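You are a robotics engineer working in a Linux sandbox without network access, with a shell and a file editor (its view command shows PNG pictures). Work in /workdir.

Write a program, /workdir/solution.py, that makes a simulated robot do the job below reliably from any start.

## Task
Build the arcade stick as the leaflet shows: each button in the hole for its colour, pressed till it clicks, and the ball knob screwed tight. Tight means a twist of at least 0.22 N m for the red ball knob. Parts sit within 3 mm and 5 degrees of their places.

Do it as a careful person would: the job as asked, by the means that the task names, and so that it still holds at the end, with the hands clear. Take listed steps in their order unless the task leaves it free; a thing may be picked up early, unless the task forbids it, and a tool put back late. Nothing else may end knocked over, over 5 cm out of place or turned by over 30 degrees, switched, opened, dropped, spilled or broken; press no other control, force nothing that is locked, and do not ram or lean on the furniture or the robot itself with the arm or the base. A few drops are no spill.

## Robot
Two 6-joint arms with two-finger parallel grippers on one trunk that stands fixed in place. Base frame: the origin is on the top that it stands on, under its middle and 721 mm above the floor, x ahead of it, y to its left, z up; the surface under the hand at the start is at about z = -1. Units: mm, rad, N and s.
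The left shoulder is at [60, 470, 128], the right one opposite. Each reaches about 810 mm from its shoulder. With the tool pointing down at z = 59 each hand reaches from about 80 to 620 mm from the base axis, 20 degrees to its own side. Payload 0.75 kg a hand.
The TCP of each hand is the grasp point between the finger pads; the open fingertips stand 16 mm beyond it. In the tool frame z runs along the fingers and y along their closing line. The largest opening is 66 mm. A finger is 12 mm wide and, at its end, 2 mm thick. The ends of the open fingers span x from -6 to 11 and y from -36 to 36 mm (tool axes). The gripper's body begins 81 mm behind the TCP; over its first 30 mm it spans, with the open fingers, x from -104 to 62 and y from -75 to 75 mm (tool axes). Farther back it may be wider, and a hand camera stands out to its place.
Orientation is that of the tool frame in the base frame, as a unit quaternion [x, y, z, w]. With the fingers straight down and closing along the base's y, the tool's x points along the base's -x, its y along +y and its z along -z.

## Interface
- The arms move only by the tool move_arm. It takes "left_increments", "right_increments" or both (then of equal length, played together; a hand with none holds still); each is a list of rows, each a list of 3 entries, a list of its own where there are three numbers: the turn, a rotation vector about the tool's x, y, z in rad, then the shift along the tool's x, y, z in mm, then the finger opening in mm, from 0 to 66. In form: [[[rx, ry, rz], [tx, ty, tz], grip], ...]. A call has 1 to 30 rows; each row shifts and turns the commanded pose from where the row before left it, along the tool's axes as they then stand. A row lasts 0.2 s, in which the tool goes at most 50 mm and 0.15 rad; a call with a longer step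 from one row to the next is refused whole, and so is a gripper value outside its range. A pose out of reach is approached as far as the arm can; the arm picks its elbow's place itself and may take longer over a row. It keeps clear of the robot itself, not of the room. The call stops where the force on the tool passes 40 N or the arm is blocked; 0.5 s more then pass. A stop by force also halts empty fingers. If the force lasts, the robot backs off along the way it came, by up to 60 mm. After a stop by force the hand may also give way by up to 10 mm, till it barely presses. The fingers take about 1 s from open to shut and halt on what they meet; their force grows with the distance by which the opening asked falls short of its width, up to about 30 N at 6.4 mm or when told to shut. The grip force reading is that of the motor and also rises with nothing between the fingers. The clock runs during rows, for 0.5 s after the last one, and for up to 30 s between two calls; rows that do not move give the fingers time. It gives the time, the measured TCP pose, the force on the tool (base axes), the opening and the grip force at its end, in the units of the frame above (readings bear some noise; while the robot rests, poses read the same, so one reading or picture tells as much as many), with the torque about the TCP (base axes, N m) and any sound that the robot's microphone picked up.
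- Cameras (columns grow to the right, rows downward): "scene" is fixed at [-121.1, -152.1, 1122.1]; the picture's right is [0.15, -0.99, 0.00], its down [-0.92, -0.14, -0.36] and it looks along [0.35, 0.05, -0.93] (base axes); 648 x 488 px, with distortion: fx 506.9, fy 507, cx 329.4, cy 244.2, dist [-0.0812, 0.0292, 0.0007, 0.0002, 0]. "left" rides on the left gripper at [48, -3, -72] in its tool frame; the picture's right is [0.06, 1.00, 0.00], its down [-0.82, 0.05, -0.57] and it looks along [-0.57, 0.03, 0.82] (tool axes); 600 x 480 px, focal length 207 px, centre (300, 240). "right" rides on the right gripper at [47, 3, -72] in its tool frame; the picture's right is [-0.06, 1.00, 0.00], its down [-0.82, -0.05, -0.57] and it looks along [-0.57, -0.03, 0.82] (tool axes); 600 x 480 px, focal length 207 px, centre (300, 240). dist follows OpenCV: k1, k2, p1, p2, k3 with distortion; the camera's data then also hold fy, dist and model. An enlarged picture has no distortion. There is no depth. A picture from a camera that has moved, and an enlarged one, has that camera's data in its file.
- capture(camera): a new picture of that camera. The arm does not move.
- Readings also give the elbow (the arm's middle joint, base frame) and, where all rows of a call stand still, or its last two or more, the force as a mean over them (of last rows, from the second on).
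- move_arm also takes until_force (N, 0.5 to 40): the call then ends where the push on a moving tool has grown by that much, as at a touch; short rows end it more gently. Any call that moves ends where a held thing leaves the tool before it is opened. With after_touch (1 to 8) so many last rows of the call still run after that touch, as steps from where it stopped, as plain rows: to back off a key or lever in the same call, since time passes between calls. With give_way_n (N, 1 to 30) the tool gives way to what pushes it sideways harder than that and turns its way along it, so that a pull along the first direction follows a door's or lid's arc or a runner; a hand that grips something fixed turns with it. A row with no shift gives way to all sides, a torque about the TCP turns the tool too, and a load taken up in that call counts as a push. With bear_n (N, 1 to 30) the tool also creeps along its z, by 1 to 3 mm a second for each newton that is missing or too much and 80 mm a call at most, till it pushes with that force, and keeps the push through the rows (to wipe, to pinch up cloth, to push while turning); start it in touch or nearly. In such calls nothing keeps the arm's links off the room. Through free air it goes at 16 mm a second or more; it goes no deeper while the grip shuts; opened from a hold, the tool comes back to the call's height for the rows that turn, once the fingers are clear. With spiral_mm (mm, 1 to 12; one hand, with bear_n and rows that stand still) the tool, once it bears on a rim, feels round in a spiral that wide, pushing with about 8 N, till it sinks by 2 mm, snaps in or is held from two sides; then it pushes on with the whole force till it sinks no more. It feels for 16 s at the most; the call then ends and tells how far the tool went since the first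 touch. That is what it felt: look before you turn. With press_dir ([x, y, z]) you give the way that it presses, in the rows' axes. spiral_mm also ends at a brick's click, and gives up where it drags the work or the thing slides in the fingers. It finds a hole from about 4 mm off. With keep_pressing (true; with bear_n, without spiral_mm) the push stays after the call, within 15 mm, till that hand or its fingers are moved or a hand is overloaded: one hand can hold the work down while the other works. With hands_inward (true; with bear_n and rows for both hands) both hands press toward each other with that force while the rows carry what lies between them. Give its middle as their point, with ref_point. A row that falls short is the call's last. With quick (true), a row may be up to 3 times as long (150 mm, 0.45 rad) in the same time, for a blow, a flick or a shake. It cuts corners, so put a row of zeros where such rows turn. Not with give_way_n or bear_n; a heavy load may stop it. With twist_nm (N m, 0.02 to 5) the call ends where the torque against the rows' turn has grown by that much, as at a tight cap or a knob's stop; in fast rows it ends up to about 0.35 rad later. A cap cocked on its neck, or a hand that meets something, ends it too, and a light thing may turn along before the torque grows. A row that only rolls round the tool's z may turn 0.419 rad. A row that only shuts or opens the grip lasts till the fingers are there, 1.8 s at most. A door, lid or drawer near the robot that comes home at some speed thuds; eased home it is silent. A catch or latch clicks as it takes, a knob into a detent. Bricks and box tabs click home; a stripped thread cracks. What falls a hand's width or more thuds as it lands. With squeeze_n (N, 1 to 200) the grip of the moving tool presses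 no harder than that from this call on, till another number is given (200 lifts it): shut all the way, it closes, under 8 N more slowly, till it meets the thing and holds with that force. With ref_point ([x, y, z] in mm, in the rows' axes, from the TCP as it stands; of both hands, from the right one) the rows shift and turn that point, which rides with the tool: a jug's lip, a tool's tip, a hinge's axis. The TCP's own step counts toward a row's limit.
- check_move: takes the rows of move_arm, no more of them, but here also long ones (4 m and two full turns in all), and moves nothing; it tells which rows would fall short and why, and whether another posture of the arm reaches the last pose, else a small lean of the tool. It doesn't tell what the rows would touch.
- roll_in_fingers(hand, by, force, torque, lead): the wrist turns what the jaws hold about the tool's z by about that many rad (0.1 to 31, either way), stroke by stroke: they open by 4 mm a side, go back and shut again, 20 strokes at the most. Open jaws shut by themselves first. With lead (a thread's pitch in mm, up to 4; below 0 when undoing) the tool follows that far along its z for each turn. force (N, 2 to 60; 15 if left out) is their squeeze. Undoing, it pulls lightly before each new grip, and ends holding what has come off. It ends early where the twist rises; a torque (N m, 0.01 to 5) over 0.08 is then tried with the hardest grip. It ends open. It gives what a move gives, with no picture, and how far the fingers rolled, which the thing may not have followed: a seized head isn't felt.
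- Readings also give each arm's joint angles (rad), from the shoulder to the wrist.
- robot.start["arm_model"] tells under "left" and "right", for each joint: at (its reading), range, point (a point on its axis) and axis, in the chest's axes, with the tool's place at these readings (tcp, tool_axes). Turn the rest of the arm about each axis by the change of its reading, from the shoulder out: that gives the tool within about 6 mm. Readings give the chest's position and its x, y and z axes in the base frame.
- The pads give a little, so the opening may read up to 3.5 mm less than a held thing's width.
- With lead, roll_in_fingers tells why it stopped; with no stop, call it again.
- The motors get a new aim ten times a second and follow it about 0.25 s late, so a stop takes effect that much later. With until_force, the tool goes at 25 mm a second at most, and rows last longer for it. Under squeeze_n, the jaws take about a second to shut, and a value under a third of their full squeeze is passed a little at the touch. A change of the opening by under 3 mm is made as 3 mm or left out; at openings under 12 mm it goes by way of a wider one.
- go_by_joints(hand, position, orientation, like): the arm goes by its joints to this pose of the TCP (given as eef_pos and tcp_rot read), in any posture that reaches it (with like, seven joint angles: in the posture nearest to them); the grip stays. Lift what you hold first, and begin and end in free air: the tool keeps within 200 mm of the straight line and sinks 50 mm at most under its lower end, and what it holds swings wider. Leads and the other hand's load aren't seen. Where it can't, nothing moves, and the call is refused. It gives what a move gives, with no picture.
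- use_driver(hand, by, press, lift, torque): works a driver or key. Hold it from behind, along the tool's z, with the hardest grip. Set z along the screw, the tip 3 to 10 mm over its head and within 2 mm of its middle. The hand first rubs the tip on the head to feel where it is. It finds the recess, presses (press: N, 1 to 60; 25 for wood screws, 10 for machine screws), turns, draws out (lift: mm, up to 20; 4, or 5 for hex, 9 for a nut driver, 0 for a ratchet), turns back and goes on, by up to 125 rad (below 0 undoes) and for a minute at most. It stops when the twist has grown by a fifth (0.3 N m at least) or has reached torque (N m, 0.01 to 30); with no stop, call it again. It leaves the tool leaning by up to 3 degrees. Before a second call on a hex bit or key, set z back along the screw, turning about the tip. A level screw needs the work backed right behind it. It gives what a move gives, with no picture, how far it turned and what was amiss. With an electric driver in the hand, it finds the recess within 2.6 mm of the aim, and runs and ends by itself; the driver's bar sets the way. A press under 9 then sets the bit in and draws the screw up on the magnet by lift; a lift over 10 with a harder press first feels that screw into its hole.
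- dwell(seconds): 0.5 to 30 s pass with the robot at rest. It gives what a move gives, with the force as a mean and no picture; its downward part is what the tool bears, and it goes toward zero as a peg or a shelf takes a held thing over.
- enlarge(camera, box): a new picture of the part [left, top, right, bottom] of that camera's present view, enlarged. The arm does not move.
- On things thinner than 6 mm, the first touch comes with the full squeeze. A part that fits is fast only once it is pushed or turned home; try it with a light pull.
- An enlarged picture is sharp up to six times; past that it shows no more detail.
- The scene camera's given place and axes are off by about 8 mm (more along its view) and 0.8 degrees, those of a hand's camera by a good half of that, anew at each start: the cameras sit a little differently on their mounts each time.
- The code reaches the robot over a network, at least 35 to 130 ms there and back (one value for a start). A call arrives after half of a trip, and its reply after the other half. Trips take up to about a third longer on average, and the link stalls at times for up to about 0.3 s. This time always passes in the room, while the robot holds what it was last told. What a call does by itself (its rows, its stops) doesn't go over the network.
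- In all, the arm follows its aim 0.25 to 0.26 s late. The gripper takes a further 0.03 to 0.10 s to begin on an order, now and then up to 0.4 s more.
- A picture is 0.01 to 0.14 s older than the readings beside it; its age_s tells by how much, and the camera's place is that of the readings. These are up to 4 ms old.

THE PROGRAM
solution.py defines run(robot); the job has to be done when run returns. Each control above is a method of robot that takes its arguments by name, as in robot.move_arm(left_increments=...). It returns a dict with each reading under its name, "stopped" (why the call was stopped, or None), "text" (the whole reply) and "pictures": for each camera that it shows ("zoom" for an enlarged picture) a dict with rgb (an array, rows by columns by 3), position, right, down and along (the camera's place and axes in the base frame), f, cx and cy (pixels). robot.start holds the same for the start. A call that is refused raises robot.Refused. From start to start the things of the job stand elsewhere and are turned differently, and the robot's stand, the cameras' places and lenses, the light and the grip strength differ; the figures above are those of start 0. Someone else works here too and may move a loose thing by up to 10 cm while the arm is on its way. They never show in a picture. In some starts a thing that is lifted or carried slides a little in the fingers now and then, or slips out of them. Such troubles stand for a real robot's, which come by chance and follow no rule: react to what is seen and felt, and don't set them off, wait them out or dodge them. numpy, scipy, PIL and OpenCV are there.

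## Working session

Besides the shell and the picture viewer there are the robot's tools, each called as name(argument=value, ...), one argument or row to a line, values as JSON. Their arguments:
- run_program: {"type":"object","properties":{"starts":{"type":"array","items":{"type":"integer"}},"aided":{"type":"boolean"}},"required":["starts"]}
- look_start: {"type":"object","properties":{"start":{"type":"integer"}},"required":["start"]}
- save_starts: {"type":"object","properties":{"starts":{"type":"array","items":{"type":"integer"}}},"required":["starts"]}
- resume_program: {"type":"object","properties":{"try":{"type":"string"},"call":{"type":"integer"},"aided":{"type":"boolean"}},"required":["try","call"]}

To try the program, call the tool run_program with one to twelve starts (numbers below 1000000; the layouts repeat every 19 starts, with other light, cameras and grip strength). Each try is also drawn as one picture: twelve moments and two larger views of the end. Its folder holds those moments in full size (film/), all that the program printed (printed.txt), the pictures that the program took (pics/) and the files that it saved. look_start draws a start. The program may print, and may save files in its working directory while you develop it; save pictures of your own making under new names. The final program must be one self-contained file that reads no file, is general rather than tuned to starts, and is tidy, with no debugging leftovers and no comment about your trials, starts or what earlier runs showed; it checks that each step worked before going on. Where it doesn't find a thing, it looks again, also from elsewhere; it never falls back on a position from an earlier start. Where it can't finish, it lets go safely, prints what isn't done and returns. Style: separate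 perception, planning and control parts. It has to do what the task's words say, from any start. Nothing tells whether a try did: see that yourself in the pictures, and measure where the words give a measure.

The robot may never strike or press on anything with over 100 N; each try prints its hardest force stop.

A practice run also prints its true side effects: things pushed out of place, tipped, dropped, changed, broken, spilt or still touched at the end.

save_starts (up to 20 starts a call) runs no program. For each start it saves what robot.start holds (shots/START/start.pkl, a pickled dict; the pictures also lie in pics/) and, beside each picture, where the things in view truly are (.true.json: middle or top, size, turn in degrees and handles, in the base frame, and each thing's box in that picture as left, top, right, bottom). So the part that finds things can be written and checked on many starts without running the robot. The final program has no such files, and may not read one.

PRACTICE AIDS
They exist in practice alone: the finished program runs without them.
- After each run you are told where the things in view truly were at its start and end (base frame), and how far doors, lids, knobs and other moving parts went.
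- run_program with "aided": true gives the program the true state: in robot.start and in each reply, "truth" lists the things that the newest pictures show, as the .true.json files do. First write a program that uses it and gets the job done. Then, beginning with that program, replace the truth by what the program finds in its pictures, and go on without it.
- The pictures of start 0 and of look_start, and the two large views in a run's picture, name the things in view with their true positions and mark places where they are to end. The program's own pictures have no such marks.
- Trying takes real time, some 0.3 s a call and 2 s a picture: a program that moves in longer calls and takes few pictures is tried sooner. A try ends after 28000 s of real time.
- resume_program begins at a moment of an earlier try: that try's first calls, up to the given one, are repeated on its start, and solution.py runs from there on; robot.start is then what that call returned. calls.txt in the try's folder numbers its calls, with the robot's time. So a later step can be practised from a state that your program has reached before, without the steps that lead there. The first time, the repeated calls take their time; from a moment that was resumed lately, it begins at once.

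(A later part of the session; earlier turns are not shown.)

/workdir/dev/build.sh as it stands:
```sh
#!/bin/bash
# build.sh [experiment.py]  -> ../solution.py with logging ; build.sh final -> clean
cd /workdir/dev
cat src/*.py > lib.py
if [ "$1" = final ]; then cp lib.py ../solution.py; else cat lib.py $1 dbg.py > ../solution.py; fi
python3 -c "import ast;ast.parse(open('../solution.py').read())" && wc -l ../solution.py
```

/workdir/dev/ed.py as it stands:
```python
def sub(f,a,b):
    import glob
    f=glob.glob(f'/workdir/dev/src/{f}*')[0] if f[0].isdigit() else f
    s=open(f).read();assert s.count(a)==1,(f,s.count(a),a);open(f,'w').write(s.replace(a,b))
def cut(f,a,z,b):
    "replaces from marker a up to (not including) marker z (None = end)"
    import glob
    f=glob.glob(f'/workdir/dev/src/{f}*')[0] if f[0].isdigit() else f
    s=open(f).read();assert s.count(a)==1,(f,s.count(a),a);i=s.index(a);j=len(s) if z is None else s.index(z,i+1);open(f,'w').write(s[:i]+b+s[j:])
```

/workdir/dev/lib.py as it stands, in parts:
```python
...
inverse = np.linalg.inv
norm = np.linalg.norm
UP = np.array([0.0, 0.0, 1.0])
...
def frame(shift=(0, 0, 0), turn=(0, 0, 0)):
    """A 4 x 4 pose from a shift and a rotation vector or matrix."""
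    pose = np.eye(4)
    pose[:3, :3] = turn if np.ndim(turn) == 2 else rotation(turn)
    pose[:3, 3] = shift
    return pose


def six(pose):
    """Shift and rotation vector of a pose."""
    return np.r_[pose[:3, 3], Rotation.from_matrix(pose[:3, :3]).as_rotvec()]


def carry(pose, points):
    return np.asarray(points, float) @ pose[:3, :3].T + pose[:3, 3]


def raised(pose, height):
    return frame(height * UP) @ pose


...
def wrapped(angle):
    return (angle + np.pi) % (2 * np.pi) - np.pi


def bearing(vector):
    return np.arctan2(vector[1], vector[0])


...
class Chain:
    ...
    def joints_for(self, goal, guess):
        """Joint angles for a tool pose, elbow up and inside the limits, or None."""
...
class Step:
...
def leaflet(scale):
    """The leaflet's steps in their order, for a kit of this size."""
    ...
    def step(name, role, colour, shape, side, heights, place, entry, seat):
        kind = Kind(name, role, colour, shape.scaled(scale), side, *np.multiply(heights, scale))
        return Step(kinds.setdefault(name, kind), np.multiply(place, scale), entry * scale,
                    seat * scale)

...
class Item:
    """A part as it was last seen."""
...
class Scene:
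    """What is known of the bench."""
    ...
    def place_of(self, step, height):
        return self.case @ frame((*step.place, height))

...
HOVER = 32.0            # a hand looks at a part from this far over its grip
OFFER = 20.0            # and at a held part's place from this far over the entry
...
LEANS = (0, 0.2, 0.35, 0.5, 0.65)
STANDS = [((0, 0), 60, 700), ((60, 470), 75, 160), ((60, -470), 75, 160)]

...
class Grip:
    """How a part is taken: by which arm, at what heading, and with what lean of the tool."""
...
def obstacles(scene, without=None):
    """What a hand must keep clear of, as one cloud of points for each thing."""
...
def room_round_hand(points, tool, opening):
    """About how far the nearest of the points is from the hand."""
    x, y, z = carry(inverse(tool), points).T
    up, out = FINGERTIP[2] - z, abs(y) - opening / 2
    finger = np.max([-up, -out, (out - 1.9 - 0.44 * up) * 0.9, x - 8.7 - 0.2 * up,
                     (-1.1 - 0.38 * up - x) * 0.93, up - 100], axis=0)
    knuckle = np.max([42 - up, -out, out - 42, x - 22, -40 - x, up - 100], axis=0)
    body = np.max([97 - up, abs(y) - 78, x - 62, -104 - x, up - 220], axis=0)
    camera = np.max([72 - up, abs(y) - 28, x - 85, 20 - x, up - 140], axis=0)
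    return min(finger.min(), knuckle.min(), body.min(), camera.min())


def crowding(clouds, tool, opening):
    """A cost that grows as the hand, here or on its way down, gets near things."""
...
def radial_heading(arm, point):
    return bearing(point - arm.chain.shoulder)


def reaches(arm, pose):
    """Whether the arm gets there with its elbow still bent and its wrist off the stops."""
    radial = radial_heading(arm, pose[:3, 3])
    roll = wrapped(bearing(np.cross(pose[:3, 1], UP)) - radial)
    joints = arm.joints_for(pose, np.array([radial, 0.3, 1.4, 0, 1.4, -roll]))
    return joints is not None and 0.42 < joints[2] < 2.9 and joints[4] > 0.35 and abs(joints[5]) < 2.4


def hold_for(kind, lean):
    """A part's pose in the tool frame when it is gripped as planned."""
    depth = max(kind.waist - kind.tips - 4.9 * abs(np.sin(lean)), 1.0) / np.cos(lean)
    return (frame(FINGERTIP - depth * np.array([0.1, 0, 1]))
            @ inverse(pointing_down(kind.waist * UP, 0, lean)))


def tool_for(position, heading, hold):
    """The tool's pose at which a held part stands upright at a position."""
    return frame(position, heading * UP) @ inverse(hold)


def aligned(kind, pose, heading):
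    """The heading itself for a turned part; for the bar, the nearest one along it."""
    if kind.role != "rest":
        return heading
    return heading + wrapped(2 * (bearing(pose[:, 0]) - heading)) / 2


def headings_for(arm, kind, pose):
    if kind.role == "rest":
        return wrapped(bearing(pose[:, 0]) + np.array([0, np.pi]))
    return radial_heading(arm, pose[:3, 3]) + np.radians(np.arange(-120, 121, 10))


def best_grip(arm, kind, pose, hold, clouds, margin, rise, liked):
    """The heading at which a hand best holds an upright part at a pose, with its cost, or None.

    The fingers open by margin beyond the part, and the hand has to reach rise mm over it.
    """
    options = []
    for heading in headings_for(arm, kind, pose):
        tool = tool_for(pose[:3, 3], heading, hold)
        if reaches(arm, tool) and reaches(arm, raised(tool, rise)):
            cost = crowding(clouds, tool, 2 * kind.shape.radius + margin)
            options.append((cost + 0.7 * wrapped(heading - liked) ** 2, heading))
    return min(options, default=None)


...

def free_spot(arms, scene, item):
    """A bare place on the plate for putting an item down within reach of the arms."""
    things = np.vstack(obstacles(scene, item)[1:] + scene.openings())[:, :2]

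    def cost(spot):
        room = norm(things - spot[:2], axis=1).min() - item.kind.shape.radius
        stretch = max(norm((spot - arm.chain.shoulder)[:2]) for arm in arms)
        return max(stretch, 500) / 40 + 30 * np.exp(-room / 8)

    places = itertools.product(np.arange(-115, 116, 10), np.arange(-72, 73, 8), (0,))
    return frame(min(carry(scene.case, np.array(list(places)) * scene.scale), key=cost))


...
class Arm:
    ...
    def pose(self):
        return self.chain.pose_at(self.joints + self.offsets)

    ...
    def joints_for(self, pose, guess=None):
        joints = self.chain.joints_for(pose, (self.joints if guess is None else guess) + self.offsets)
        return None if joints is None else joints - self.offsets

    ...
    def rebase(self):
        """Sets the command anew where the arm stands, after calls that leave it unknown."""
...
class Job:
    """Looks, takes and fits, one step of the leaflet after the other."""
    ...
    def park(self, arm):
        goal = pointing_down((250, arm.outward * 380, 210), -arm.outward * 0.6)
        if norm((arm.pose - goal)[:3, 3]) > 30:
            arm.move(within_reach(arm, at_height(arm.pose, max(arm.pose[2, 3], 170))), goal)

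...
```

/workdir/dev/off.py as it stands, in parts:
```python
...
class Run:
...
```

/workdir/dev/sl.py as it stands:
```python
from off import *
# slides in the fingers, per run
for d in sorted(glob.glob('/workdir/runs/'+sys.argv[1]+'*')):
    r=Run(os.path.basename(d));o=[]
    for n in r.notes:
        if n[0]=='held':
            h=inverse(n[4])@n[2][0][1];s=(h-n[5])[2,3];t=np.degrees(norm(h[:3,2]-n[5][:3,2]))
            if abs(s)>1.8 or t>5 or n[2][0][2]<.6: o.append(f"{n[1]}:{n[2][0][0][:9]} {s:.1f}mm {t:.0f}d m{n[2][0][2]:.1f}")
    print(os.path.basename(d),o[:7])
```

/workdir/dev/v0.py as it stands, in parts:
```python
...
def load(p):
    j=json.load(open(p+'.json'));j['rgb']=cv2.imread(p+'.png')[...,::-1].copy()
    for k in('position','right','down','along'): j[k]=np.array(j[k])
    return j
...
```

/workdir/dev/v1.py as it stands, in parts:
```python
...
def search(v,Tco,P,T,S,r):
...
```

```bash
cd /workdir/dev && W=170 ./lg 025_start30 0 999 | grep -B36 -A30 "SETBACK the left hand met"
```

```text
164 move r [78,-210,73] err [-0.1,0.4,0.2] F [0,-2,1]  
165 loose 165 1.0 d [1.5,-1.6,-0.4] over board -0.8
166 down 6.5 err [-0.3,2.3,28] F [-1,0,3]  
167 down 5.6 err [-0.1,1.5,22.6] F [-1,1,3]  
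168 down 5.7 err [0.1,-0.9,16.5] F [-1,-1,2]  
169 down 5.5 err [0.4,1,11.4] F [0,1,2]  
170 down 5.7 err [-0.1,-0,5.2] F [0,0,4]  
171 down 5.2 err [-0.1,-0.3,0.6] F [-0,1,2]  
172 open 0.0 31.2 31.9  
173 move r [80,-211,73] err [0.1,0.6,0.6] F [-0,1,-4]  
174 held 174 1.0 waist [2.8,-0.2,12.7] tilt [0.7,0.1] open 31.2
175 move r [242,73,98] err [-0.2,-0.6,-1.2] F [-4,-11,-2] foot [-0.3,-0.8,18.8] 
176 held 176 0.98 waist [2.9,-0.1,12.9] tilt [2.3,0.2] open 31.2
177 case 177 (270,245,[1.3,0.2,-0.7,0.9,-0.3,-12.6])
178 down 5.6 err [-0.9,-1.5,5.7] F [1,4,1] foot [-0.9,-1.5,8.2] 
179 down 5.7 err [-0.4,-1,-2] F [2,6,2] foot [-0.4,-1,0.5] 
180 move r [244,73,95] err [0.9,-0.2,-0.9] F [-3,-8,-2] foot [0.8,-0.2,16.6] 
181 down 7.0 err [-1.1,-4.8,-3.4] F [4,10,8] foot [-1.1,-4.8,-0.9] 
182 move r [243,72,95] err [-0.2,-0.6,-0.8] F [-3,-8,-1] foot [-0,-0.7,16.7] 
183 down 7.1 err [-2.5,-8,-3.5] F [4,9,11] foot [-2.5,-8,-1] 
184 move r [241,72,89] err [-1.7,-1,-6.9] F [-1,-2,-1] foot [-1.9,-1.5,10.7] 
185 down 8.2 err [-2.7,-5.8,-3.5] F [2,8,11] foot [-2.7,-5.8,-1] 
186 down 4.0 err [-0.4,-2,2.7] F [-2,-5,2] foot [-0.4,-2,-2.3] 
187 down 2.7 err [0.9,2.2,-0] F [4,12,10] foot [0.9,2.2,-5] 
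188 down 14.5 err [2.4,5.4,11.8] F [5,14,16] foot [2.4,5.4,-7.8] 
191 press 22 False F [5.8,19.2,28.6] foot [3.5,7.6,-12.1] 
192 relax F [0.6,2.4,0.8] tip [2.7,5.9,13] 
193 open 39.9 40.2 0.1 tip [2.8,5.6,12] 
194 move r [244,75,99] err [-0.3,0,-1.6] F [0,0,-3] tip [1.1,1.8,42.4] 
195 move r [251,-380,208] err [0.5,0.4,-1.8] F [3,3,1]  
196 move l [243,67,91] err [-0.1,0.6,-0.4] F [0,-0,2] tip [-0.3,0.8,34.6] 
197 case 197 (387,346,[-0.7,-0.5,0.7,-0.8,-0.4,13])
198 fitted 198 0.35 [0,1.8,-0.6,-0,-0,-0]
199 open 6.0 5.2 0.1 tip [-0.7,-0.1,32.1] 
200 down 5.3 err [-0.1,-1.4,12.6] F [1,-2,3] tip [-0.2,-1.1,28.9] 
201 down 6.3 err [0.5,-1,11.3] F [0,-1,13] tip [0.4,-0.8,27.6] 
201 SETBACK the left hand met something on its way down
203 open 6.0 5.2 0.1 tip [0.6,-0.9,27.6] 
204 open 12.2 12.2 0.1 tip [0.6,-1.1,27.8] 
205 move l [248,45,178] err [-0.2,0,-0.4] F [-3,7,-3] tip [6.9,-21.8,120.6] 
206 parts 206 []
206 === STEP 5 large yellow button ck 206
206 take right [94,-155.1,3.3] heading 43.8 lean 0.0
208 move l [250,379,210] err [-0.2,-0.9,0.5] F [5,-2,2]  
209 move r [97,-151,75] err [-0,1.6,1.3] F [-0,-4,0]  
210 loose 210 1.0 d [0.8,-1.4,-1.4] over board -0.3
211 down 5.8 err [0,1.9,30.2] F [0,1,3]  
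212 down 6.0 err [0,1.2,24.1] F [0,-0,2]  
213 down 6.0 err [-0.1,0.2,17.7] F [0,0,3]  
214 down 5.9 err [0.1,-0.6,11.6] F [-1,-0,3]  
215 down 5.8 err [0.1,-0,6.1] F [0,1,2]  
216 down 6.1 err [0.3,0.8,0] F [2,0,2]  
217 open 0.0 31.0 31.5  
218 move r [97,-153,73] err [-0.3,0.9,0.2] F [0,-0,-4]  
219 held 219 0.98 waist [4.3,-0.1,13.4] tilt [0.4,-0.3] open 31.0
220 move r [255,33,97] err [1.1,-1,-2.9] F [-2,-3,1] foot [0.9,-1.1,17.1] 
221 held 221 0.95 waist [4.3,-0.1,13.6] tilt [1,-0.4] open 31.0
222 case 222 (293,250,[0.4,0.8,-0.1,0.2,0.9,-13.2])
223 down 7.2 err [0.2,0.2,7.9] F [0,2,3] foot [0.2,0.2,10.4] 
224 down 7.9 err [-0.1,-0.3,0.2] F [1,1,2] foot [-0.1,-0.3,2.7] 
225 down 7.7 err [0.4,-0.1,0.1] F [-0,1,3] foot [0.4,-0.1,-4.9] 
226 down 14.7 err [0.2,0.4,0.9] F [0,1,5] foot [0.2,0.4,-18.7] 
227 press 22 True F [-1.3,-3.2,10.4] foot [-0,0.1,-19.8] {'heard': 'snap'}
228 relax F [-3.8,-8.7,-7.8] tip [-0.1,0.4,2.8] 
229 open 39.9 40.0 0.1 tip [-0.1,0.4,2.8] 
230 move r [254,33,90] err [-0.5,-0.1,-2.4] F [-0,0,-4] tip [-0.6,0.2,32.4] 
230 === STEP 6 large blue button ck 230
```

```bash
cd /workdir/dev && W=170 ./lg 025_start25 377 404; W=170 ./lg 025_start30 0 999 | grep -A28 "STEP 12"; python3 - <<'E'
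from off import *
r=Run('025_start30')
for i in range(175,189):
    c=r.calls[i]
    if c[0]=='move_arm': print(i,c[2]['right_joint angles'],{k:v for k,v in c[2].items() if 'reach' in k})
r=Run('025_start32')
for i in range(94,108):
    c=r.calls[i]
    if c[0]=='move_arm': print(i,c[2]['left_joint angles'],{k:v for k,v in c[2].items() if 'reach' in k})
E
```

```text
377 move r [199,-55,86] err [0.1,0.8,-1.1] F [0,0,-4] tip [-0.7,0.6,33.6] 
377 === STEP 12 wrist rest ck 377
377 take left [395.5,334.6,-1.1] heading 82.2 lean 0.0
379 move r [250,-379,211] err [0.1,0.7,0.6] F [5,2,2]  
380 move l [397,338,52] err [1.2,-0.1,-0.1] F [0,-0,2]  
381 loose 381 0.88 d [0.4,0.8,1.2] over board 1.9
382 down 6.1 err [0.1,-0.2,25.6] F [1,0,2]  
383 down 6.4 err [0.7,-0.2,18.5] F [1,-1,2]  
384 down 6.2 err [-1,0.2,12.4] F [-1,-1,2]  
385 down 6.2 err [-0.2,-0,6.6] F [1,-0,3]  
386 down 6.6 err [0,0.3,-0.1] F [-2,0,2]  
387 open 0.0 27.5 32.7  
388 move l [397,338,52] err [0.9,-0.4,-1.3] F [0,-0,-4]  
389 held 389 0.99 waist [2.9,0.1,9.4] tilt [0.2,0] open 27.5
390 move l [181,18,76] err [-1,0.6,-1] F [0,-0,2] foot [2.6,-0.9,19] 
391 held 391 0.76 waist [2.9,0.1,9.3] tilt [0,-0] open 27.5
392 down 5.0 err [-0.7,-0.6,10.3] F [1,-1,1] foot [2.8,-2.2,14.3] 
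393 down 5.2 err [-0.4,-0.4,6.4] F [0,-1,3] foot [3.1,-2,10.4] 
394 down 6.4 err [-0.5,-0.7,1.6] F [-0,-2,5] foot [3,-2.3,5.6] 
395 down 1.6 err [-0.2,-0.6,0] F [-2,-0,6] foot [3.3,-2.2,4] 
396 down 5.0 err [-0.4,-0.4,3.7] F [-2,1,19] foot [3.1,-2,2.7] 
397 relax F [1.6,-0.7,4.4] tip [2,-2.2,6.5] 
398 open 35.8 35.4 0.1 tip [2.3,-2,6.4] 
399 move l [181,17,89] err [-0.7,-0.1,-2.5] F [1,-0,-4] tip [1.6,-2.1,36] 
399 take right [178.4,16.7,36.6] heading 0.0 lean 0.0
401 move l [250,380,209] err [-0.4,-0.5,-1] F [5,-2,1]  
402 move r [180,17,90] err [-1.6,0.2,0.2] F [-2,-8,-1] tip [0.8,-1.8,37.5] 
403 loose 403 0.35 d [-1.4,-0.4,0.6] over board 39.0
403 SETBACK it is not where it was seen
0   File "solution.py",line 1907,in run
0     else: _run(r)
0           ~~~~^^^
0   File "solution.py",line 1814,in run
0     job.work()
0     ~~~~~~~~^^
0   File "solution.py",line 1786,in work
0     self.fit(step)
0     ~~~~~~~~^^^^^^
0   File "solution.py",line 1849,in w
0     r = f(*a,**k)
0   File "solution.py",line 1776,in fit
0     self.regroup()
0     ~~~~~~~~~~~~^^
0   File "solution.py",line 1769,in regroup
0     self.survey(place,250,fallen=True)
0     ~~~~~~~~~~~^^^^^^^^^^^^^^^^^^^^^^^^^
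0   File "solution.py",line 1493,in survey
0     seen = find_parts(self.look_past_load(arm,[100,0,500,320]),self.scene,kinds,fallen)
0   File "solution.py",line 1849,in w
0     r = f(*a,**k)
0   File "solution.py",line 818,in find_parts
0     fits = [fit_resting(view,kind,guess) for standing,_ in guesses for guess in standing]
0             ~~~~~~~~~~~^^^^^^^^^^^^^^^^^^^
0   File "solution.py",line 764,in fit_resting
0     return judged(view,kind,fit_outline([view],kind.shape,guess,doubt,reaches,
0                               ~~~~~~~~~~~^^^^^^^^^^^^^^^^^^^^^^^^^^^^^^^^^^^^^^^^^^^
0                                           kind.shape.height / 2 * UP))
0                                           ^^^^^^^^^^^^^^^^^^^^^^^^^^^
0   File "solution.py",line 531,in fit_outline
0     found = [find_edges(view,shape,pose @ back,reach) for view in views]
0              ~~~~~~~~~~^^^^^^^^^^^^^^^^^^^^^^^^^^^^^^^^^
0   File "solution.py",line 488,in find_edges
0     shown = (depth > 15) & (sample(view.clear,pixels[None])[0] > 0)
0                             ~~~~~~^^^^^^^^^^^^^^^^^^^^^^^^^^
0   File "solution.py",line 460,in sample
0     return cv2.remap(image,pixels,None,cv2.INTER_LINEAR,borderMode=cv2.BORDER_REPLICATE)
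0            ~~~~~~~~~^^^^^^^^^^^^^^^^^^^^^^^^^^^^^^^^^^^^^^^^^^^^^^^^^^^^^^^^^^^^^^^^^^^^^^^^
0 cv2.error: OpenCV(4.12.0) /io/opencv/modules/imgproc/src/imgwarp.cpp:1703: error: (-215:Assertion failed) !_map1.empty() in function 'remap'
0 
0 
399 === STEP 12 wrist rest ck 399
399 take left [397.7,309.1,1.3] heading 70.3 lean 0.0
401 move r [250,-378,210] err [-0.2,2.4,-0.2] F [3,2,2]  
402 move l [400,314,55] err [1,1.7,0.3] F [0,-0,2]  
403 loose 403 0.84 d [0.2,-0.5,0.3] over board -0.5
404 down 6.4 err [0.2,1.2,25] F [1,-1,2]  
405 down 6.3 err [-0.6,-0.2,19.4] F [1,-1,2]  
406 down 6.5 err [0.3,-0.5,12.9] F [1,1,2]  
407 down 6.4 err [-0.3,-0.2,6] F [0,-1,3]  
408 down 6.0 err [0.1,-0.3,0.2] F [1,-0,2]  
409 open 0.0 28.2 31.8  
410 move l [399,312,55] err [-0,0.2,-0.5] F [-0,-0,-4]  
411 held 411 0.99 waist [3.5,-0.1,9.7] tilt [0.3,-0.1] open 28.2
412 move l [161,7,80] err [-1.1,-0.2,-1.6] F [1,-1,2] foot [2.8,-0.1,18.4] 
413 held 413 0.75 waist [2.9,0,9.9] tilt [0.2,-0] open 28.2
414 down 7.1 err [-0.9,0.1,8.4] F [-1,-1,6] foot [3,0.2,12.4] 
415 down 8.4 err [-0.4,-0.7,3.2] F [-2,0,6] foot [3.5,-0.6,7.2] 
416 down 3.2 err [-0.5,-1,-0.2] F [-1,-2,8] foot [3.5,-0.9,3.8] 
417 down 4.8 err [-0.5,-1.1,4.8] F [-1,-1,17] foot [3.5,-1,3.8] 
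418 relax F [0.3,0.8,1.8] tip [2.6,-0.9,8.4] 
419 open 36.4 36.1 0.1 tip [2.8,-1.2,8.4] 
420 move l [162,6,96] err [-0.1,0.3,-1.4] F [-0,1,-4] tip [2.7,-0.9,39] 
420 take right [158.5,6,41.4] heading 0.0 lean 0.0
422 move l [250,380,212] err [-0.5,-0.4,1.6] F [4,-1,2]  
423 move r [162,4,94] err [0.6,-1.7,-0.6] F [-1,-7,-1] tip [3.5,-2.8,36.8] 
424 loose 424 0.44 d [-1.9,0.6,-0.8] over board 38.4
424 SETBACK it is not where it was seen
426 open 43.4 43.2 0.1 tip [3.7,-3.1,36.8] 
427 open 50.2 50.2 0.0 tip [4,-2.9,36.8] 
175 [1.253, 0.965, 0.0, 0.45, 0.003, 1.759, -0.024] {}
178 [1.253, 0.965, 0.0, 0.489, 0.003, 1.74, -0.023] {}
179 [1.251, 0.965, 0.0, 0.513, 0.003, 1.714, -0.021] {}
180 [1.248, 1.028, 0.0, 0.337, 0.009, 1.833, -0.023] {}
181 [1.248, 1.011, 0.0, 0.431, 0.01, 1.784, -0.03] {}
182 [1.251, 1.016, 0.0, 0.361, 0.003, 1.82, -0.028] {}
183 [1.251, 1.019, 0.0, 0.415, 0.002, 1.808, -0.021] {}
184 [1.251, 1.033, 0.0, 0.346, 0.007, 1.833, -0.028] {}
185 [1.251, 1.012, 0.0, 0.428, 0.009, 1.791, -0.028] {}
186 [1.25, 1.005, 0.0, 0.443, 0.009, 1.763, -0.028] {}
187 [1.25, 0.993, 0.0, 0.476, 0.01, 1.721, -0.023] {}
188 [1.248, 0.96, 0.0, 0.548, 0.01, 1.655, -0.023] {}
94 [0.998, 0.983, 0.0, 0.426, 0.087, 1.731, -0.023] {}
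97 [0.997, 0.981, 0.0, 0.497, 0.087, 1.693, -0.024] {}
99 [0.997, 0.979, 0.0, 0.499, 0.087, 1.691, -0.026] {}
100 [0.979, 0.981, 0.0, 0.431, 0.113, 1.744, 1.012] {}
103 [0.979, 0.981, 0.0, 0.499, 0.115, 1.702, 1.014] {}
104 [0.986, 0.958, 0.0, 0.483, 0.106, 1.707, 1.014] {}
105 [0.988, 0.942, 0.0, 0.531, 0.106, 1.674, 1.014] {}
106 [0.988, 0.934, 0.0, 0.583, 0.106, 1.632, 1.014] {}
107 [0.988, 0.92, 0.0, 0.623, 0.106, 1.6, 1.012] {}
```

```bash
cd /workdir/dev && python3 - <<'E'
from ed import *
sub('30','joints = arm.joints_for(pose, np.array([radial, 0.3, 1.4, 0, 1.4, -roll]))','joints = arm.joints_for(pose, np.array([-arm.outward * radial, 0.3, 1.4, 0, 1.4, arm.outward * roll]))')
E
cat > e4.py <<'E'

def run(robot):
    import pickle
    job = Job(robot); out = []
    for arm in job.arms.values(): arm.rebase()
    job.park(job.arms['right'])
    arm = job.arms['left']; kind = job.steps[0].kind
    ds = np.arange(240, 95, -5)
    for dirn in (-50, -90, -10):
      for z in (0, 32):
        if z and dirn != -50: continue
        a = np.radians(dirn)
        for lean in (-0.5, -0.35, -0.2, 0, 0.2, 0.35):
            for rel in range(-120, 121, 30):
                if dirn != -50 and (lean not in (-0.2, 0)): continue
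                poses = [arm.command] + [tool_for(np.r_[arm.chain.shoulder[:2] + d * np.array([np.cos(a), np.sin(a)]), z], a + np.radians(rel), hold_for(kind, lean)) for d in ds]
                steps = [six(inverse(p) @ q) for p, q in zip(poses, poses[1:])]
                rows = [[s[3:].tolist(), s[:3].tolist(), 42.0] for s in steps]
                r = robot.check_move(left_increments=rows)
                out.append((dirn, z, lean, rel, r['text']))
    pickle.dump(out, open('cm.pkl', 'wb')); print(out[30], {k: v for k, v in r.items() if k not in ('truth', 'text')})
E
./build.sh e4.py
python3 - <<'E'
from off import *
import re
rows=[]
for d in sorted(glob.glob('/workdir/runs/02[25]_*')):
    r=Run(os.path.basename(d))
    for l in open(d+'/out.txt'):
        m=re.match(r'\[\s*(\d+).*?\]\s+down ([\d.]+) err (\[.*?\]) F (\[.*?\])',l)
        if m:
            i=int(m[1]);c=r.calls[i]
            if c[0]!='move_arm':continue
            s='left' if 'left_increments' in c[1] else 'right';p=r.calls[i-1]
            j=i-1
            while s+'_eef_pos' not in r.calls[j][2]: j-=1
            e=eval(m[3]);F=eval(m[4]);dz=r.calls[j][2][s+'_eef_pos'][2]-c[2][s+'_eef_pos'][2]
            if 4<float(m[2])<9: rows.append((c[2][s+'_joint angles'][3],np.hypot(e[0],e[1]),dz-float(m[2])))
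a=np.array(rows)
for lo,hi in zip([0,.5,.6,.7,.8,.9,1.1,1.5,2,2.3],[.5,.6,.7,.8,.9,1.1,1.5,2,2.3,3]):
    b=a[(a[:,0]>=lo)&(a[:,0]<hi)];print(lo,hi,len(b),np.percentile(b[:,1],[50,90,100]),np.percentile(b[:,2],[0,10,50,90,100]))
E
```

```text
1931 ../solution.py
0 0.5 32 [ 2.34  8.25 12.15] [-2.8   0.84  9.25 14.74 16.7 ]
0.5 0.6 74 [0.91 3.37 5.54] [-5.5  -3.37  1.9   6.72 17.  ]
0.6 0.7 116 [1.1  3.28 8.13] [-4.6  -2.15  0.45  6.15 10.  ]
0.7 0.8 159 [1.1  2.88 6.98] [-7.9  -3.2   0.6   4.42  9.6 ]
0.8 0.9 223 [0.92 2.15 5.91] [-4.8 -2.3 -0.1  3.2  6.9]
0.9 1.1 234 [0.72 2.25 6.62] [-3.4  -2.17  0.    1.94  6.7 ]
1.1 1.5 892 [0.71 1.8  5.99] [-5.1 -2.5 -0.2  0.9  3.9]
1.5 2 870 [0.61 1.48 3.8 ] [-5.7 -2.5 -0.2  0.6  2. ]
2 2.3 527 [0.58 1.24 3.64] [-3.   -0.74 -0.    0.6   1.2 ]
2.3 3 680 [0.71 2.31 6.39] [-6.4 -6.1 -0.2  0.5  1.7]
```

run_program(
  starts=[19],
  aided=true,
)

```text
start 19: the program ran to its end; ended at 10 s after 147 calls; force stops 0; side effects: none; picture: runs/026_start19/film.png
truly, at the start (base frame, mm): arcade stick case middle [302.0, 5.0, 43.0], turned -71.0 degrees; wrist rest middle [321.0, 312.0, 14.0], turned -79.0 degrees; dust washer middle [260.0, 252.0, 15.0], turned -79.0 degrees; shaft sleeve middle [250.0, 304.0, 21.0], turned -79.0 degrees; small white button middle [172.0, 260.0, 22.0], turned -79.0 degrees; small black button middle [154.0, 350.0, 22.0], turned -79.0 degrees; small black button middle [180.0, 216.0, 22.0], turned -79.0 degrees; small white button middle [163.0, 305.0, 22.0], turned -79.0 degrees; large red button middle [344.0, -356.0, 22.0], turned -79.0 degrees; large yellow button middle [250.0, -251.0, 22.0], turned -79.0 degrees; large blue button middle [404.0, -283.0, 22.0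], turned -79.0 degrees; large green button middle [273.0, -370.0, 22.0], turned -79.0 degrees; large blue button middle [321.0, -237.0, 22.0], turned -79.0 degrees; large green button middle [392.0, -223.0, 22.0], turned -79.0 degrees; large red button middle [261.0, -310.0, 22.0], turned -79.0 degrees; large yellow button middle [333.0, -296.0, 22.0], turned -79.0 degrees
truly, at the end (base frame, mm): arcade stick case middle [302.0, 5.0, 43.0], turned -71.0 degrees; wrist rest middle [321.0, 312.0, 14.0], turned -79.0 degrees; dust washer middle [260.0, 252.0, 15.0], turned -79.0 degrees; shaft sleeve middle [250.0, 304.0, 21.0], turned -79.0 degrees; small white button middle [172.0, 260.0, 22.0], turned -79.0 degrees; small black button middle [154.0, 350.0, 22.0], turned -79.0 degrees; small black button middle [180.0, 216.0, 22.0], turned -79.0 degrees; small white button middle [163.0, 305.0, 22.0], turned -79.0 degrees; large red button middle [344.0, -356.0, 22.0], turned -79.0 degrees; large yellow button middle [250.0, -251.0, 22.0], turned -79.0 degrees; large blue button middle [404.0, -283.0, 22.0], turned -79.0 degrees; large green button middle [273.0, -370.0, 22.0], turned -79.0 degrees; large blue button middle [321.0, -237.0, 22.0], turned -79.0 degrees; large green button middle [392.0, -223.0, 22.0], turned -79.0 degrees; large red button middle [261.0, -310.0, 22.0], turned -79.0 degrees; large yellow button middle [333.0, -296.0, 22.0], turned -79.0 degrees
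(-50, 0, 0, -30, "left hand would fall short: row 21, 22, 23, 24, 25, 26, 27, 28, 29 (row 21: the arm would meet the robot's body; short by 5.0 mm and 0.0 rad; no clear posture reaches the last pose from here)") {'stopped': None, 'left hand would fall short': "row 15, 16, 17, 18, 19, 20, 21, 22, 23, 24, 25, 26, 27, 28, 29 (row 15: the arm would meet the robot's body; short by 5.0 mm and 0.0 rad; no clear posture reaches the last pose from here)", 'pictures': {}}
calls 148 sim 3.5 real 28 cpu 1
```

```bash
cd /workdir/dev && python3 - <<'E'
import pickle,re,numpy as np
o=pickle.load(open('../runs/026_start19/cm.pkl','rb'));ds=np.arange(240,95,-5);T={};why=set()
for d,z,l,rel,t in o:
    m=re.search(r'short: row (\d+).*?\(row \d+: ([^;]*)',t)
    T.setdefault((d,z,l),[]).append(('%3d'%ds[int(m[1])-1]+('b' if 'body' in m[2] else '?')) if m else '  - ')
    if m: why.add(m[2])
for k,v in T.items(): print('%-18s'%(k,),*v)
print(why)
E
```

```text
(-50, 0, -0.5)     185b 165b 140b 120b 110b 130b 150b 170b 190b
(-50, 0, -0.35)    180b 165b 145b 120b 110b 130b 155b 170b 190b
(-50, 0, -0.2)     180b 170b 155b 125b 115b 135b 165b 170b 185b
(-50, 0, 0)        175b 170b 170b 140b 125b 155b 170b 170b 175b
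(-50, 0, 0.2)      170b 170b 180b 155b 140b 165b 180b 170b 165b
(-50, 0, 0.35)     165b 170b 185b 170b 150b 180b 180b 170b 155b
(-50, 32, -0.5)    175b 155b 140b 125b 115b 130b 145b 160b 175b
(-50, 32, -0.35)   165b 155b 140b 125b 115b 135b 150b 160b 165b
(-50, 32, -0.2)    165b 155b 145b 120b 115b 135b 150b 160b 160b
(-50, 32, 0)       160b 160b 150b 125b 115b 140b 155b 155b 155b
(-50, 32, 0.2)     155b 160b 160b 130b 120b 145b 160b 155b 150b
(-50, 32, 0.35)    155b 160b 160b 140b 130b 150b 160b 155b 145b
(-90, 0, -0.2)     240? 240? 160b 140b 110b 125b 150b 165b 175b
(-90, 0, 0)        240? 165b 170b 155b 125b 140b 165b 165b 170b
(-10, 0, -0.2)     180b 165b 160b 140b 115b 135b 155b 165b 175b
(-10, 0, 0)        165b 165b 170b 155b 125b 150b 160b 165b 170b
{'joint 6 at its end (1 is at the shoulder)', "the arm would meet the robot's body"}
```

```bash
cd /workdir/dev && ls ../shots | tr '\n' ' '; ls ../shots/0 ../shots/0/pics; grep -l plan_direct *.py; head -30 q9.py; python3 - <<'E'
import json,glob
for s in range(19):
    T={}
    for f in glob.glob(f'/workdir/shots/{s}/pics/*.true.json'):
        j=json.load(open(f))
        for t in (j if isinstance(j,list) else j.get('things',j)):
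            T[(t['name'],tuple(t.get('middle',t.get('top'))))]=t
    if s==0: print(list(T.values())[0])
    c=[t for t in T.values() if 'case' in t['name']][0]
    print(s,len(T),c['middle'],c.get('turn',c.get('turned')),round(c['size'][0]/290,3),end=' | ')
E
```

```text
0 1 10 11 12 13 14 15 16 17 18 2 3 4 5 6 7 8 9 ../shots/0:
pics
start.pkl

../shots/0/pics:
000_left.json
000_left.png
000_left.true.json
000_right.json
000_right.png
000_right.true.json
000_scene.json
000_scene.png
000_scene.true.json
lib.py
from off import *
r=Run('022_start11');job=job_at(r,999);sc=job.scene;arm=job.arms['right']
print(arm.chain.points,arm.chain.axes[0],arm.chain.home,arm.joints)
for x,y in ((77,-215),(65,-271),(133,-290),(100,-280),(40,-260)):
  t=pointing_down((x,y,40),1.5);rad=radial_heading(arm,t[:3,3])
  print(x,y,round(rad,2),[arm.joints_for(t,np.array([s*rad,j1,j2,0,1.4,0])) for s,j1,j2 in ((-1,.3,1.4),(1,.3,1.4))])Traceback (most recent call last):
  File "<stdin>", line 7, in <module>
TypeError: 'NoneType' object is not iterable
```

```bash
cd /workdir/dev && head -c 900 ../shots/0/pics/000_scene.true.json; python3 - <<'E'
import pickle
s=pickle.load(open('/workdir/shots/0/start.pkl','rb'));print(list(s))
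E
```

```text
{"time_s": 0.0, "things": [{"name": "arcade stick case", "centre": [302.0, 5.0, 43.0], "size": [275.0, 190.0, 88.0], "yaw": -71.0, "tilt": 0, "foot_top_z": [-1.0, 87.0], "box": [225, 177, 358, 278]}, {"name": "wrist rest", "centre": [321.0, 312.0, 14.0], "size": [133.0, 28.0, 15.0], "yaw": -79.0, "tilt": 0, "foot_top_z": [7.0, 22.0], "box": [136, 194, 194, 210]}, {"name": "dust washer", "centre": [260.0, 252.0, 15.0], "size": [36.0, 36.0, 4.0], "yaw": -79.0, "tilt": 0, "foot_top_z": [13.0, 17.0], "box": [175, 221, 190, 237]}, {"name": "shaft sleeve", "centre": [250.0, 304.0, 21.0], "size": [14.0, 14.0, 29.0], "yaw": -79.0, "tilt": 0, "foot_top_z": [7.0, 35.0], "box": [155, 224, 165, 234]}, {"name": "small white button", "centre": [172.0, 260.0, 22.0], "size": [26.0, 26.0, 31.0], "yaw": -79.0, "tilt": 0, "foot_top_z": [7.0, 38.0], "box": [161, 257, 175, 270]}, {"name": "small black button['stopped', 'text', 'time_s', 'left_eef_pos', 'left_tcp_rot', 'left_force', 'left_torque', 'left_opening', 'left_grasp_force', 'left_joint angles', 'left_elbow', 'right_eef_pos', 'right_tcp_rot', 'right_force', 'right_torque', 'right_opening', 'right_grasp_force', 'right_joint angles', 'right_elbow', 'chest position', 'chest axes', 'pictures', 'arm_model']
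```

```bash
cd /workdir/dev && python3 sl.py 025; python3 - <<'E'
from ed import *
sub('30','''    camera = np.max([72 - up, abs(y) - 28, x - 85, 20 - x, up - 140], axis=0)
    return min(finger.min(), knuckle.min(), body.min(), camera.min())''','''    return min(finger.min(), knuckle.min(), body.min())''')
cut('30','def reaches(','def hold_for','''def reaches(arm, pose, bend=0.42):
    """Whether the arm gets there clear of its base, its elbow so bent and its wrist off the stops."""
    if norm((carry(pose, WRIST_OUTLINE) - arm.chain.shoulder)[:, :2], axis=1).min() < BASE_RADIUS:
        return False
    radial = radial_heading(arm, pose[:3, 3])
    roll = wrapped(bearing(np.cross(pose[:3, 1], UP)) - radial)
    guess = np.array([-arm.outward * radial, 0.3, 1.4, 0, 1.4, arm.outward * roll])
    joints = arm.joints_for(pose, guess)
    return joints is not None and bend < joints[2] < 2.9 and joints[4] > 0.35 and abs(joints[5]) < 2.4


''')
sub('30','''STANDS = [''','''BENDS = (0.85, 0.7, 0.62)  # of the elbow: a straighter arm moves in jerks; the last is the least
BASE_RADIUS = 100.0
WRIST_OUTLINE = list(itertools.product((-34, 34), np.linspace(-75, 75, 7), (-96,)))
STANDS = [''')
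cut('30','def best_grip(','def free_spot','''def best_grip(arm, kind, pose, hold, clouds, margin, rise, liked, bend):
    """The heading at which a hand best holds an upright part at a pose, with its cost, or None.

    The fingers open by margin beyond the part, and the hand has to reach rise mm over it.
    """
    options = []
    for heading in headings_for(arm, kind, pose):
        tool = tool_for(pose[:3, 3], heading, hold)
        if reaches(arm, tool, bend) and reaches(arm, raised(tool, rise)):
            cost = crowding(clouds, tool, 2 * kind.shape.radius + margin)
            options.append((cost + 0.7 * wrapped(heading - liked) ** 2, heading))
    return min(options, default=None)


def pick_heading(arm, scene, item, lean, bend):
    """The heading for taking an upright part, or None; the hand's bulk is kept off the far edge."""
    liked = (radial_heading(arm, item.middle) - 2 * arm.outward * np.pi / 2) / 3
    best = best_grip(arm, item.kind, item.pose, hold_for(item.kind, lean), obstacles(scene, item),
                     14, HOVER, liked, bend)
    return best[1] if best and best[0] < 25 else None


def place_heading(arm, scene, kind, pose, hold, rise, bend=BENDS[-1]):
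    best = best_grip(arm, kind, pose, hold, obstacles(scene), 8, rise,
                     radial_heading(arm, pose[:3, 3]), bend)
    return best and best[1]


def fitting_heading(arm, scene, step, hold, bend=BENDS[-1]):
    return place_heading(arm, scene, step.kind, scene.place_of(step, step.seat + 1), hold,
                         step.entry - step.seat + OFFER, bend)


def plan_direct(arms, scene, item, step, leans, bend):
    """A grip that takes the item straight to its place, or None."""
    for lean, arm in itertools.product(leans, arms):
        if fitting_heading(arm, scene, step, hold_for(item.kind, lean), bend) is not None:
            heading = pick_heading(arm, scene, item, lean, bend)
            if heading is not None:
                return Grip(arm, heading, lean)
    return None


def plan_relay(arms, scene, item, spot):
    """A grip that takes the item to a spot from which it can be taken anew, or None."""
    for bend, lean, arm in itertools.product(BENDS[:-1], LEANS, arms):
        heading = pick_heading(arm, scene, item, lean, bend)
        if None not in (heading, place_heading(arm, scene, item.kind, spot,
                                               hold_for(item.kind, lean), OFFER, bend)):
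            return Grip(arm, heading, lean)
    return None


def plan_visit(arms, scene, step):
    """A grip with which an empty hand gets at a part that has been put on, or None."""
    touch = scene.place_of(step, step.seat + step.kind.shape.height - step.kind.tips)
    for bend, lean, arm in itertools.product(BENDS, LEANS, arms):
        heading = place_heading(arm, scene, step.kind, touch, hold_for(step.kind, lean), HOVER, bend)
        if heading is not None:
            return Grip(arm, heading, lean)
    return None


''')
E
./build.sh; cat > pl.py <<'E'
from off import *
class FR:
    def __init__(s,n): s.start=pickle.load(open(f'/workdir/shots/{n}/start.pkl','rb'))
def world(n):
    job=Job(FR(n));T={}
    for f in glob.glob(f'/workdir/shots/{n}/pics/*.true.json'):
        for t in json.load(open(f))['things']: T[(t['name'],tuple(t['centre']))]=t
    c=[t for t in T.values() if 'case' in t['name']][0];s=c['size'][0]/290
    job.scene=sc=Scene(frame((*c['centre'][:2],c['foot_top_z'][0]+48*s),np.radians(c['yaw'])*UP),s);job.steps=leaflet(s);K={x.kind.name:x.kind for x in job.steps};K['stick ball']=K['ball knob']
    sc.loose=[Item(K[t['name']],frame((*t['centre'][:2],t['foot_top_z'][0]),np.radians(t['yaw'])*UP)) for t in T.values() if t['name'] in K]
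    if not any(i.kind.role=='ball' for i in sc.loose):
        w,l=[next(i for i in sc.loose if i.kind.role==r) for r in('washer','sleeve')];sc.loose.append(Item(K['ball knob'],frame((*(2*l.pose-w.pose)[:2,3],l.pose[2,3]))))
    return job
E
cat > q1.py <<'E'
from pl import *
for n in range(19):
    job=world(n);sc=job.scene;out=[]
    for st in job.steps:
        arm=job.arms[st.kind.side];row=[]
        for lean in LEANS[:3]:
            p=sc.place_of(st,st.entry)[:3,3];rad=radial_heading(arm,p)
            j=arm.joints_for(tool_for(p,aligned(st.kind,sc.case,rad),hold_for(st.kind,lean)),np.array([-arm.outward*rad,.3,1.4,0,1.4,0]))
            row.append(0 if j is None else int(j[2]*10))
        if row[0]<9: out.append(f'{job.steps.index(st)}:'+'/'.join(map(str,row)))
    print(n,*out)
E
python3 q1.py
```

```text
025_start19 []
025_start22 []
025_start24 []
025_start25 ['119:small bla -1.8mm 1d m0.9']
025_start26 []
025_start27 ['100:small bla -1.9mm 1d m0.9', '265:large red 2.8mm 0d m1.0']
025_start30 []
025_start31 []
025_start32 []
025_start33 []
025_start34 ['237:large yel -0.7mm 5d m0.7']
025_start35 ['65:small whi 0.0mm 0d m0.6']
1914 ../solution.py
0 1:6/10/13 2:0/7/10 3:0/0/7 4:7/11/13 12:7/11/13
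1 0:8/11/13 1:4/9/12 2:0/6/9 3:0/0/6
2 2:7/11/13 3:0/7/10 12:5/10/12
3 0:0/8/11 1:0/0/8 2:0/0/0 3:0/0/0 12:0/7/10
4 0:0/9/11 1:0/3/8 2:0/0/0 3:0/0/0 4:8/11/13 12:0/7/10
5 0:7/11/13 1:0/7/10 2:0/0/6 3:0/0/0 12:0/3/8
6 1:8/11/13 2:4/9/12 3:0/7/10 4:7/11/13 8:7/11/13
7 2:4/9/12 3:0/5/9 4:4/9/12 5:7/11/13 8:8/11/13
8 0:7/11/13 1:0/8/11 2:0/0/8 3:0/0/0 4:7/11/13 12:6/10/12
9 1:6/10/12 2:0/7/10 3:0/0/7 4:6/10/13 8:8/11/13
10 1:8/11/13 2:0/8/11 3:0/0/7 4:0/8/11 5:0/9/11 6:6/10/12 7:8/11/13 8:7/11/13 9:8/12/14 12:5/10/12
11 3:5/10/12 4:6/10/12 8:7/11/13
12 0:8/11/13 1:0/8/11 2:0/3/8 3:0/0/0 12:6/10/12
13 1:4/10/12 2:0/6/10 3:0/0/6
14 0:0/8/11 1:0/2/8 2:0/0/0 3:0/0/0 4:7/11/13 12:0/8/11
15 1:5/10/12 2:0/7/10 3:0/0/7
16 1:8/11/13 2:0/8/11 3:0/0/8 12:5/10/12
17 2:6/10/12 3:0/7/10 4:7/11/13
18 1:6/10/12 2:0/7/10 3:0/0/7
```

```bash
cd /workdir/dev && for s in 24 25 27 31; do echo == $s; W=230 ./lg 025_start$s 0 376 'take|loose|parts|SETBACK' | grep -B2 -A3 "not where"; done; python3 - <<'E'
from pl import *
j=world(0);print(j.arms['left'].chain.limits, j.arms['left'].chain.points, j.arms['left'].chain.tool[:3,3])
E
```

```text
== 24
88 take left [183.4,193.8,-6.8] heading -75.9 lean 0.2
91 loose 91 0.0 d [-0.8,6.6,7.9] over board -0.0
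91 SETBACK it is not where it was seen
96 parts 96 [('dust washer',277,228,4,1.0),('small black',210,251,-7,0.76)]
96 take left [163.2,339.4,-7] heading 38.3 lean 0.2
99 loose 99 0.99 d [4,-1.3,6.5] over board -1.6
== 25
72 take left [228.4,286.9,-3.2] heading -77.4 lean 0.0
75 loose 75 0.0 d [-0.1,0.4,1.2] over board 0.0
75 SETBACK it is not where it was seen
80 parts 80 [('dust washer',317,299,5,0.8),('wrist rest',399,336,-9,0.79),('shaft sleeve',327,353,-9,0.77),('small black',292,349,-3,0.74)]
80 take left [246.2,426.2,-9.9] heading -83.2 lean 0.0
83 loose 83 0.81 d [4,-1,7.8] over board -0.1
== 27
== 31
283 take right [376.7,-243.7,1.7] heading 75.6 lean 0.0
286 loose 286 0.43 d [2,4.1,-8.6] over board -8.3
286 SETBACK it is not where it was seen
291 parts 291 [('large green',377,-244,3,1.0),('large yellow',307,-302,2,1.0),('large blue',377,-302,1,0.97)]
291 take right [376.7,-244.3,2.9] heading 75.5 lean 0.0
294 loose 294 0.43 d [1.9,4.5,-9.7] over board -8.2
294 SETBACK it is not where it was seen
299 parts 299 [('large green',377,-245,3,1.0),('large yellow',307,-302,2,1.0),('large blue',377,-302,1,0.91)]
299 take right [376.7,-244.6,2.9] heading 75.4 lean 0.0
302 loose 302 0.99 d [0.4,0.5,-1.3] over board 0.2
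[[-3.05  3.05]
 [-1.82  1.22]
 [ 0.03  3.11]
 [-3.05  3.05]
 [-1.83  2.2 ]
 [-3.05  3.05]] [[ 60.  470.   80. ]
 [ 60.  470.  128. ]
 [162.8 334.1 382. ]
 [282.4 176.  408.2]
 [342.2  96.9 421.2]
 [341.4  98.  316.5]] [340.7  98.9 221.5]
```

```bash
cd /workdir/dev && cat sh.py; python3 sh.py r025_start31 286 294 302
```

```text
from off import *
# sh.py RUN ids...  : draws logged fits
ims=[]
for a in sys.argv[1:]:
    if a.startswith('r'): r=Run(a[1:]+'*');continue
    i=int(a);v=r.view(i);ns=[n for n in r.notes if isinstance(n[1],int) and n[1]==i];its=[];lab=''
    for n in ns[-1:]:
        K={s.kind.name:s.kind for s in leaflet(n[3])}
        if n[0]=='case': its=[(CaseShape(n[3],leaflet(n[3])[:min(n[4],12)]),n[2])]
        else: its=[(K[k].shape,p) for k,p,m in n[2]];lab=str([round(float(m),2) for k,p,m in n[2]])
    ims.append(draw(v,its,label=lab))
tile(ims,3 if len(ims)>4 or len(ims)==3 else 2,.7 if len(ims)>4 or len(ims)==3 else 1)
```

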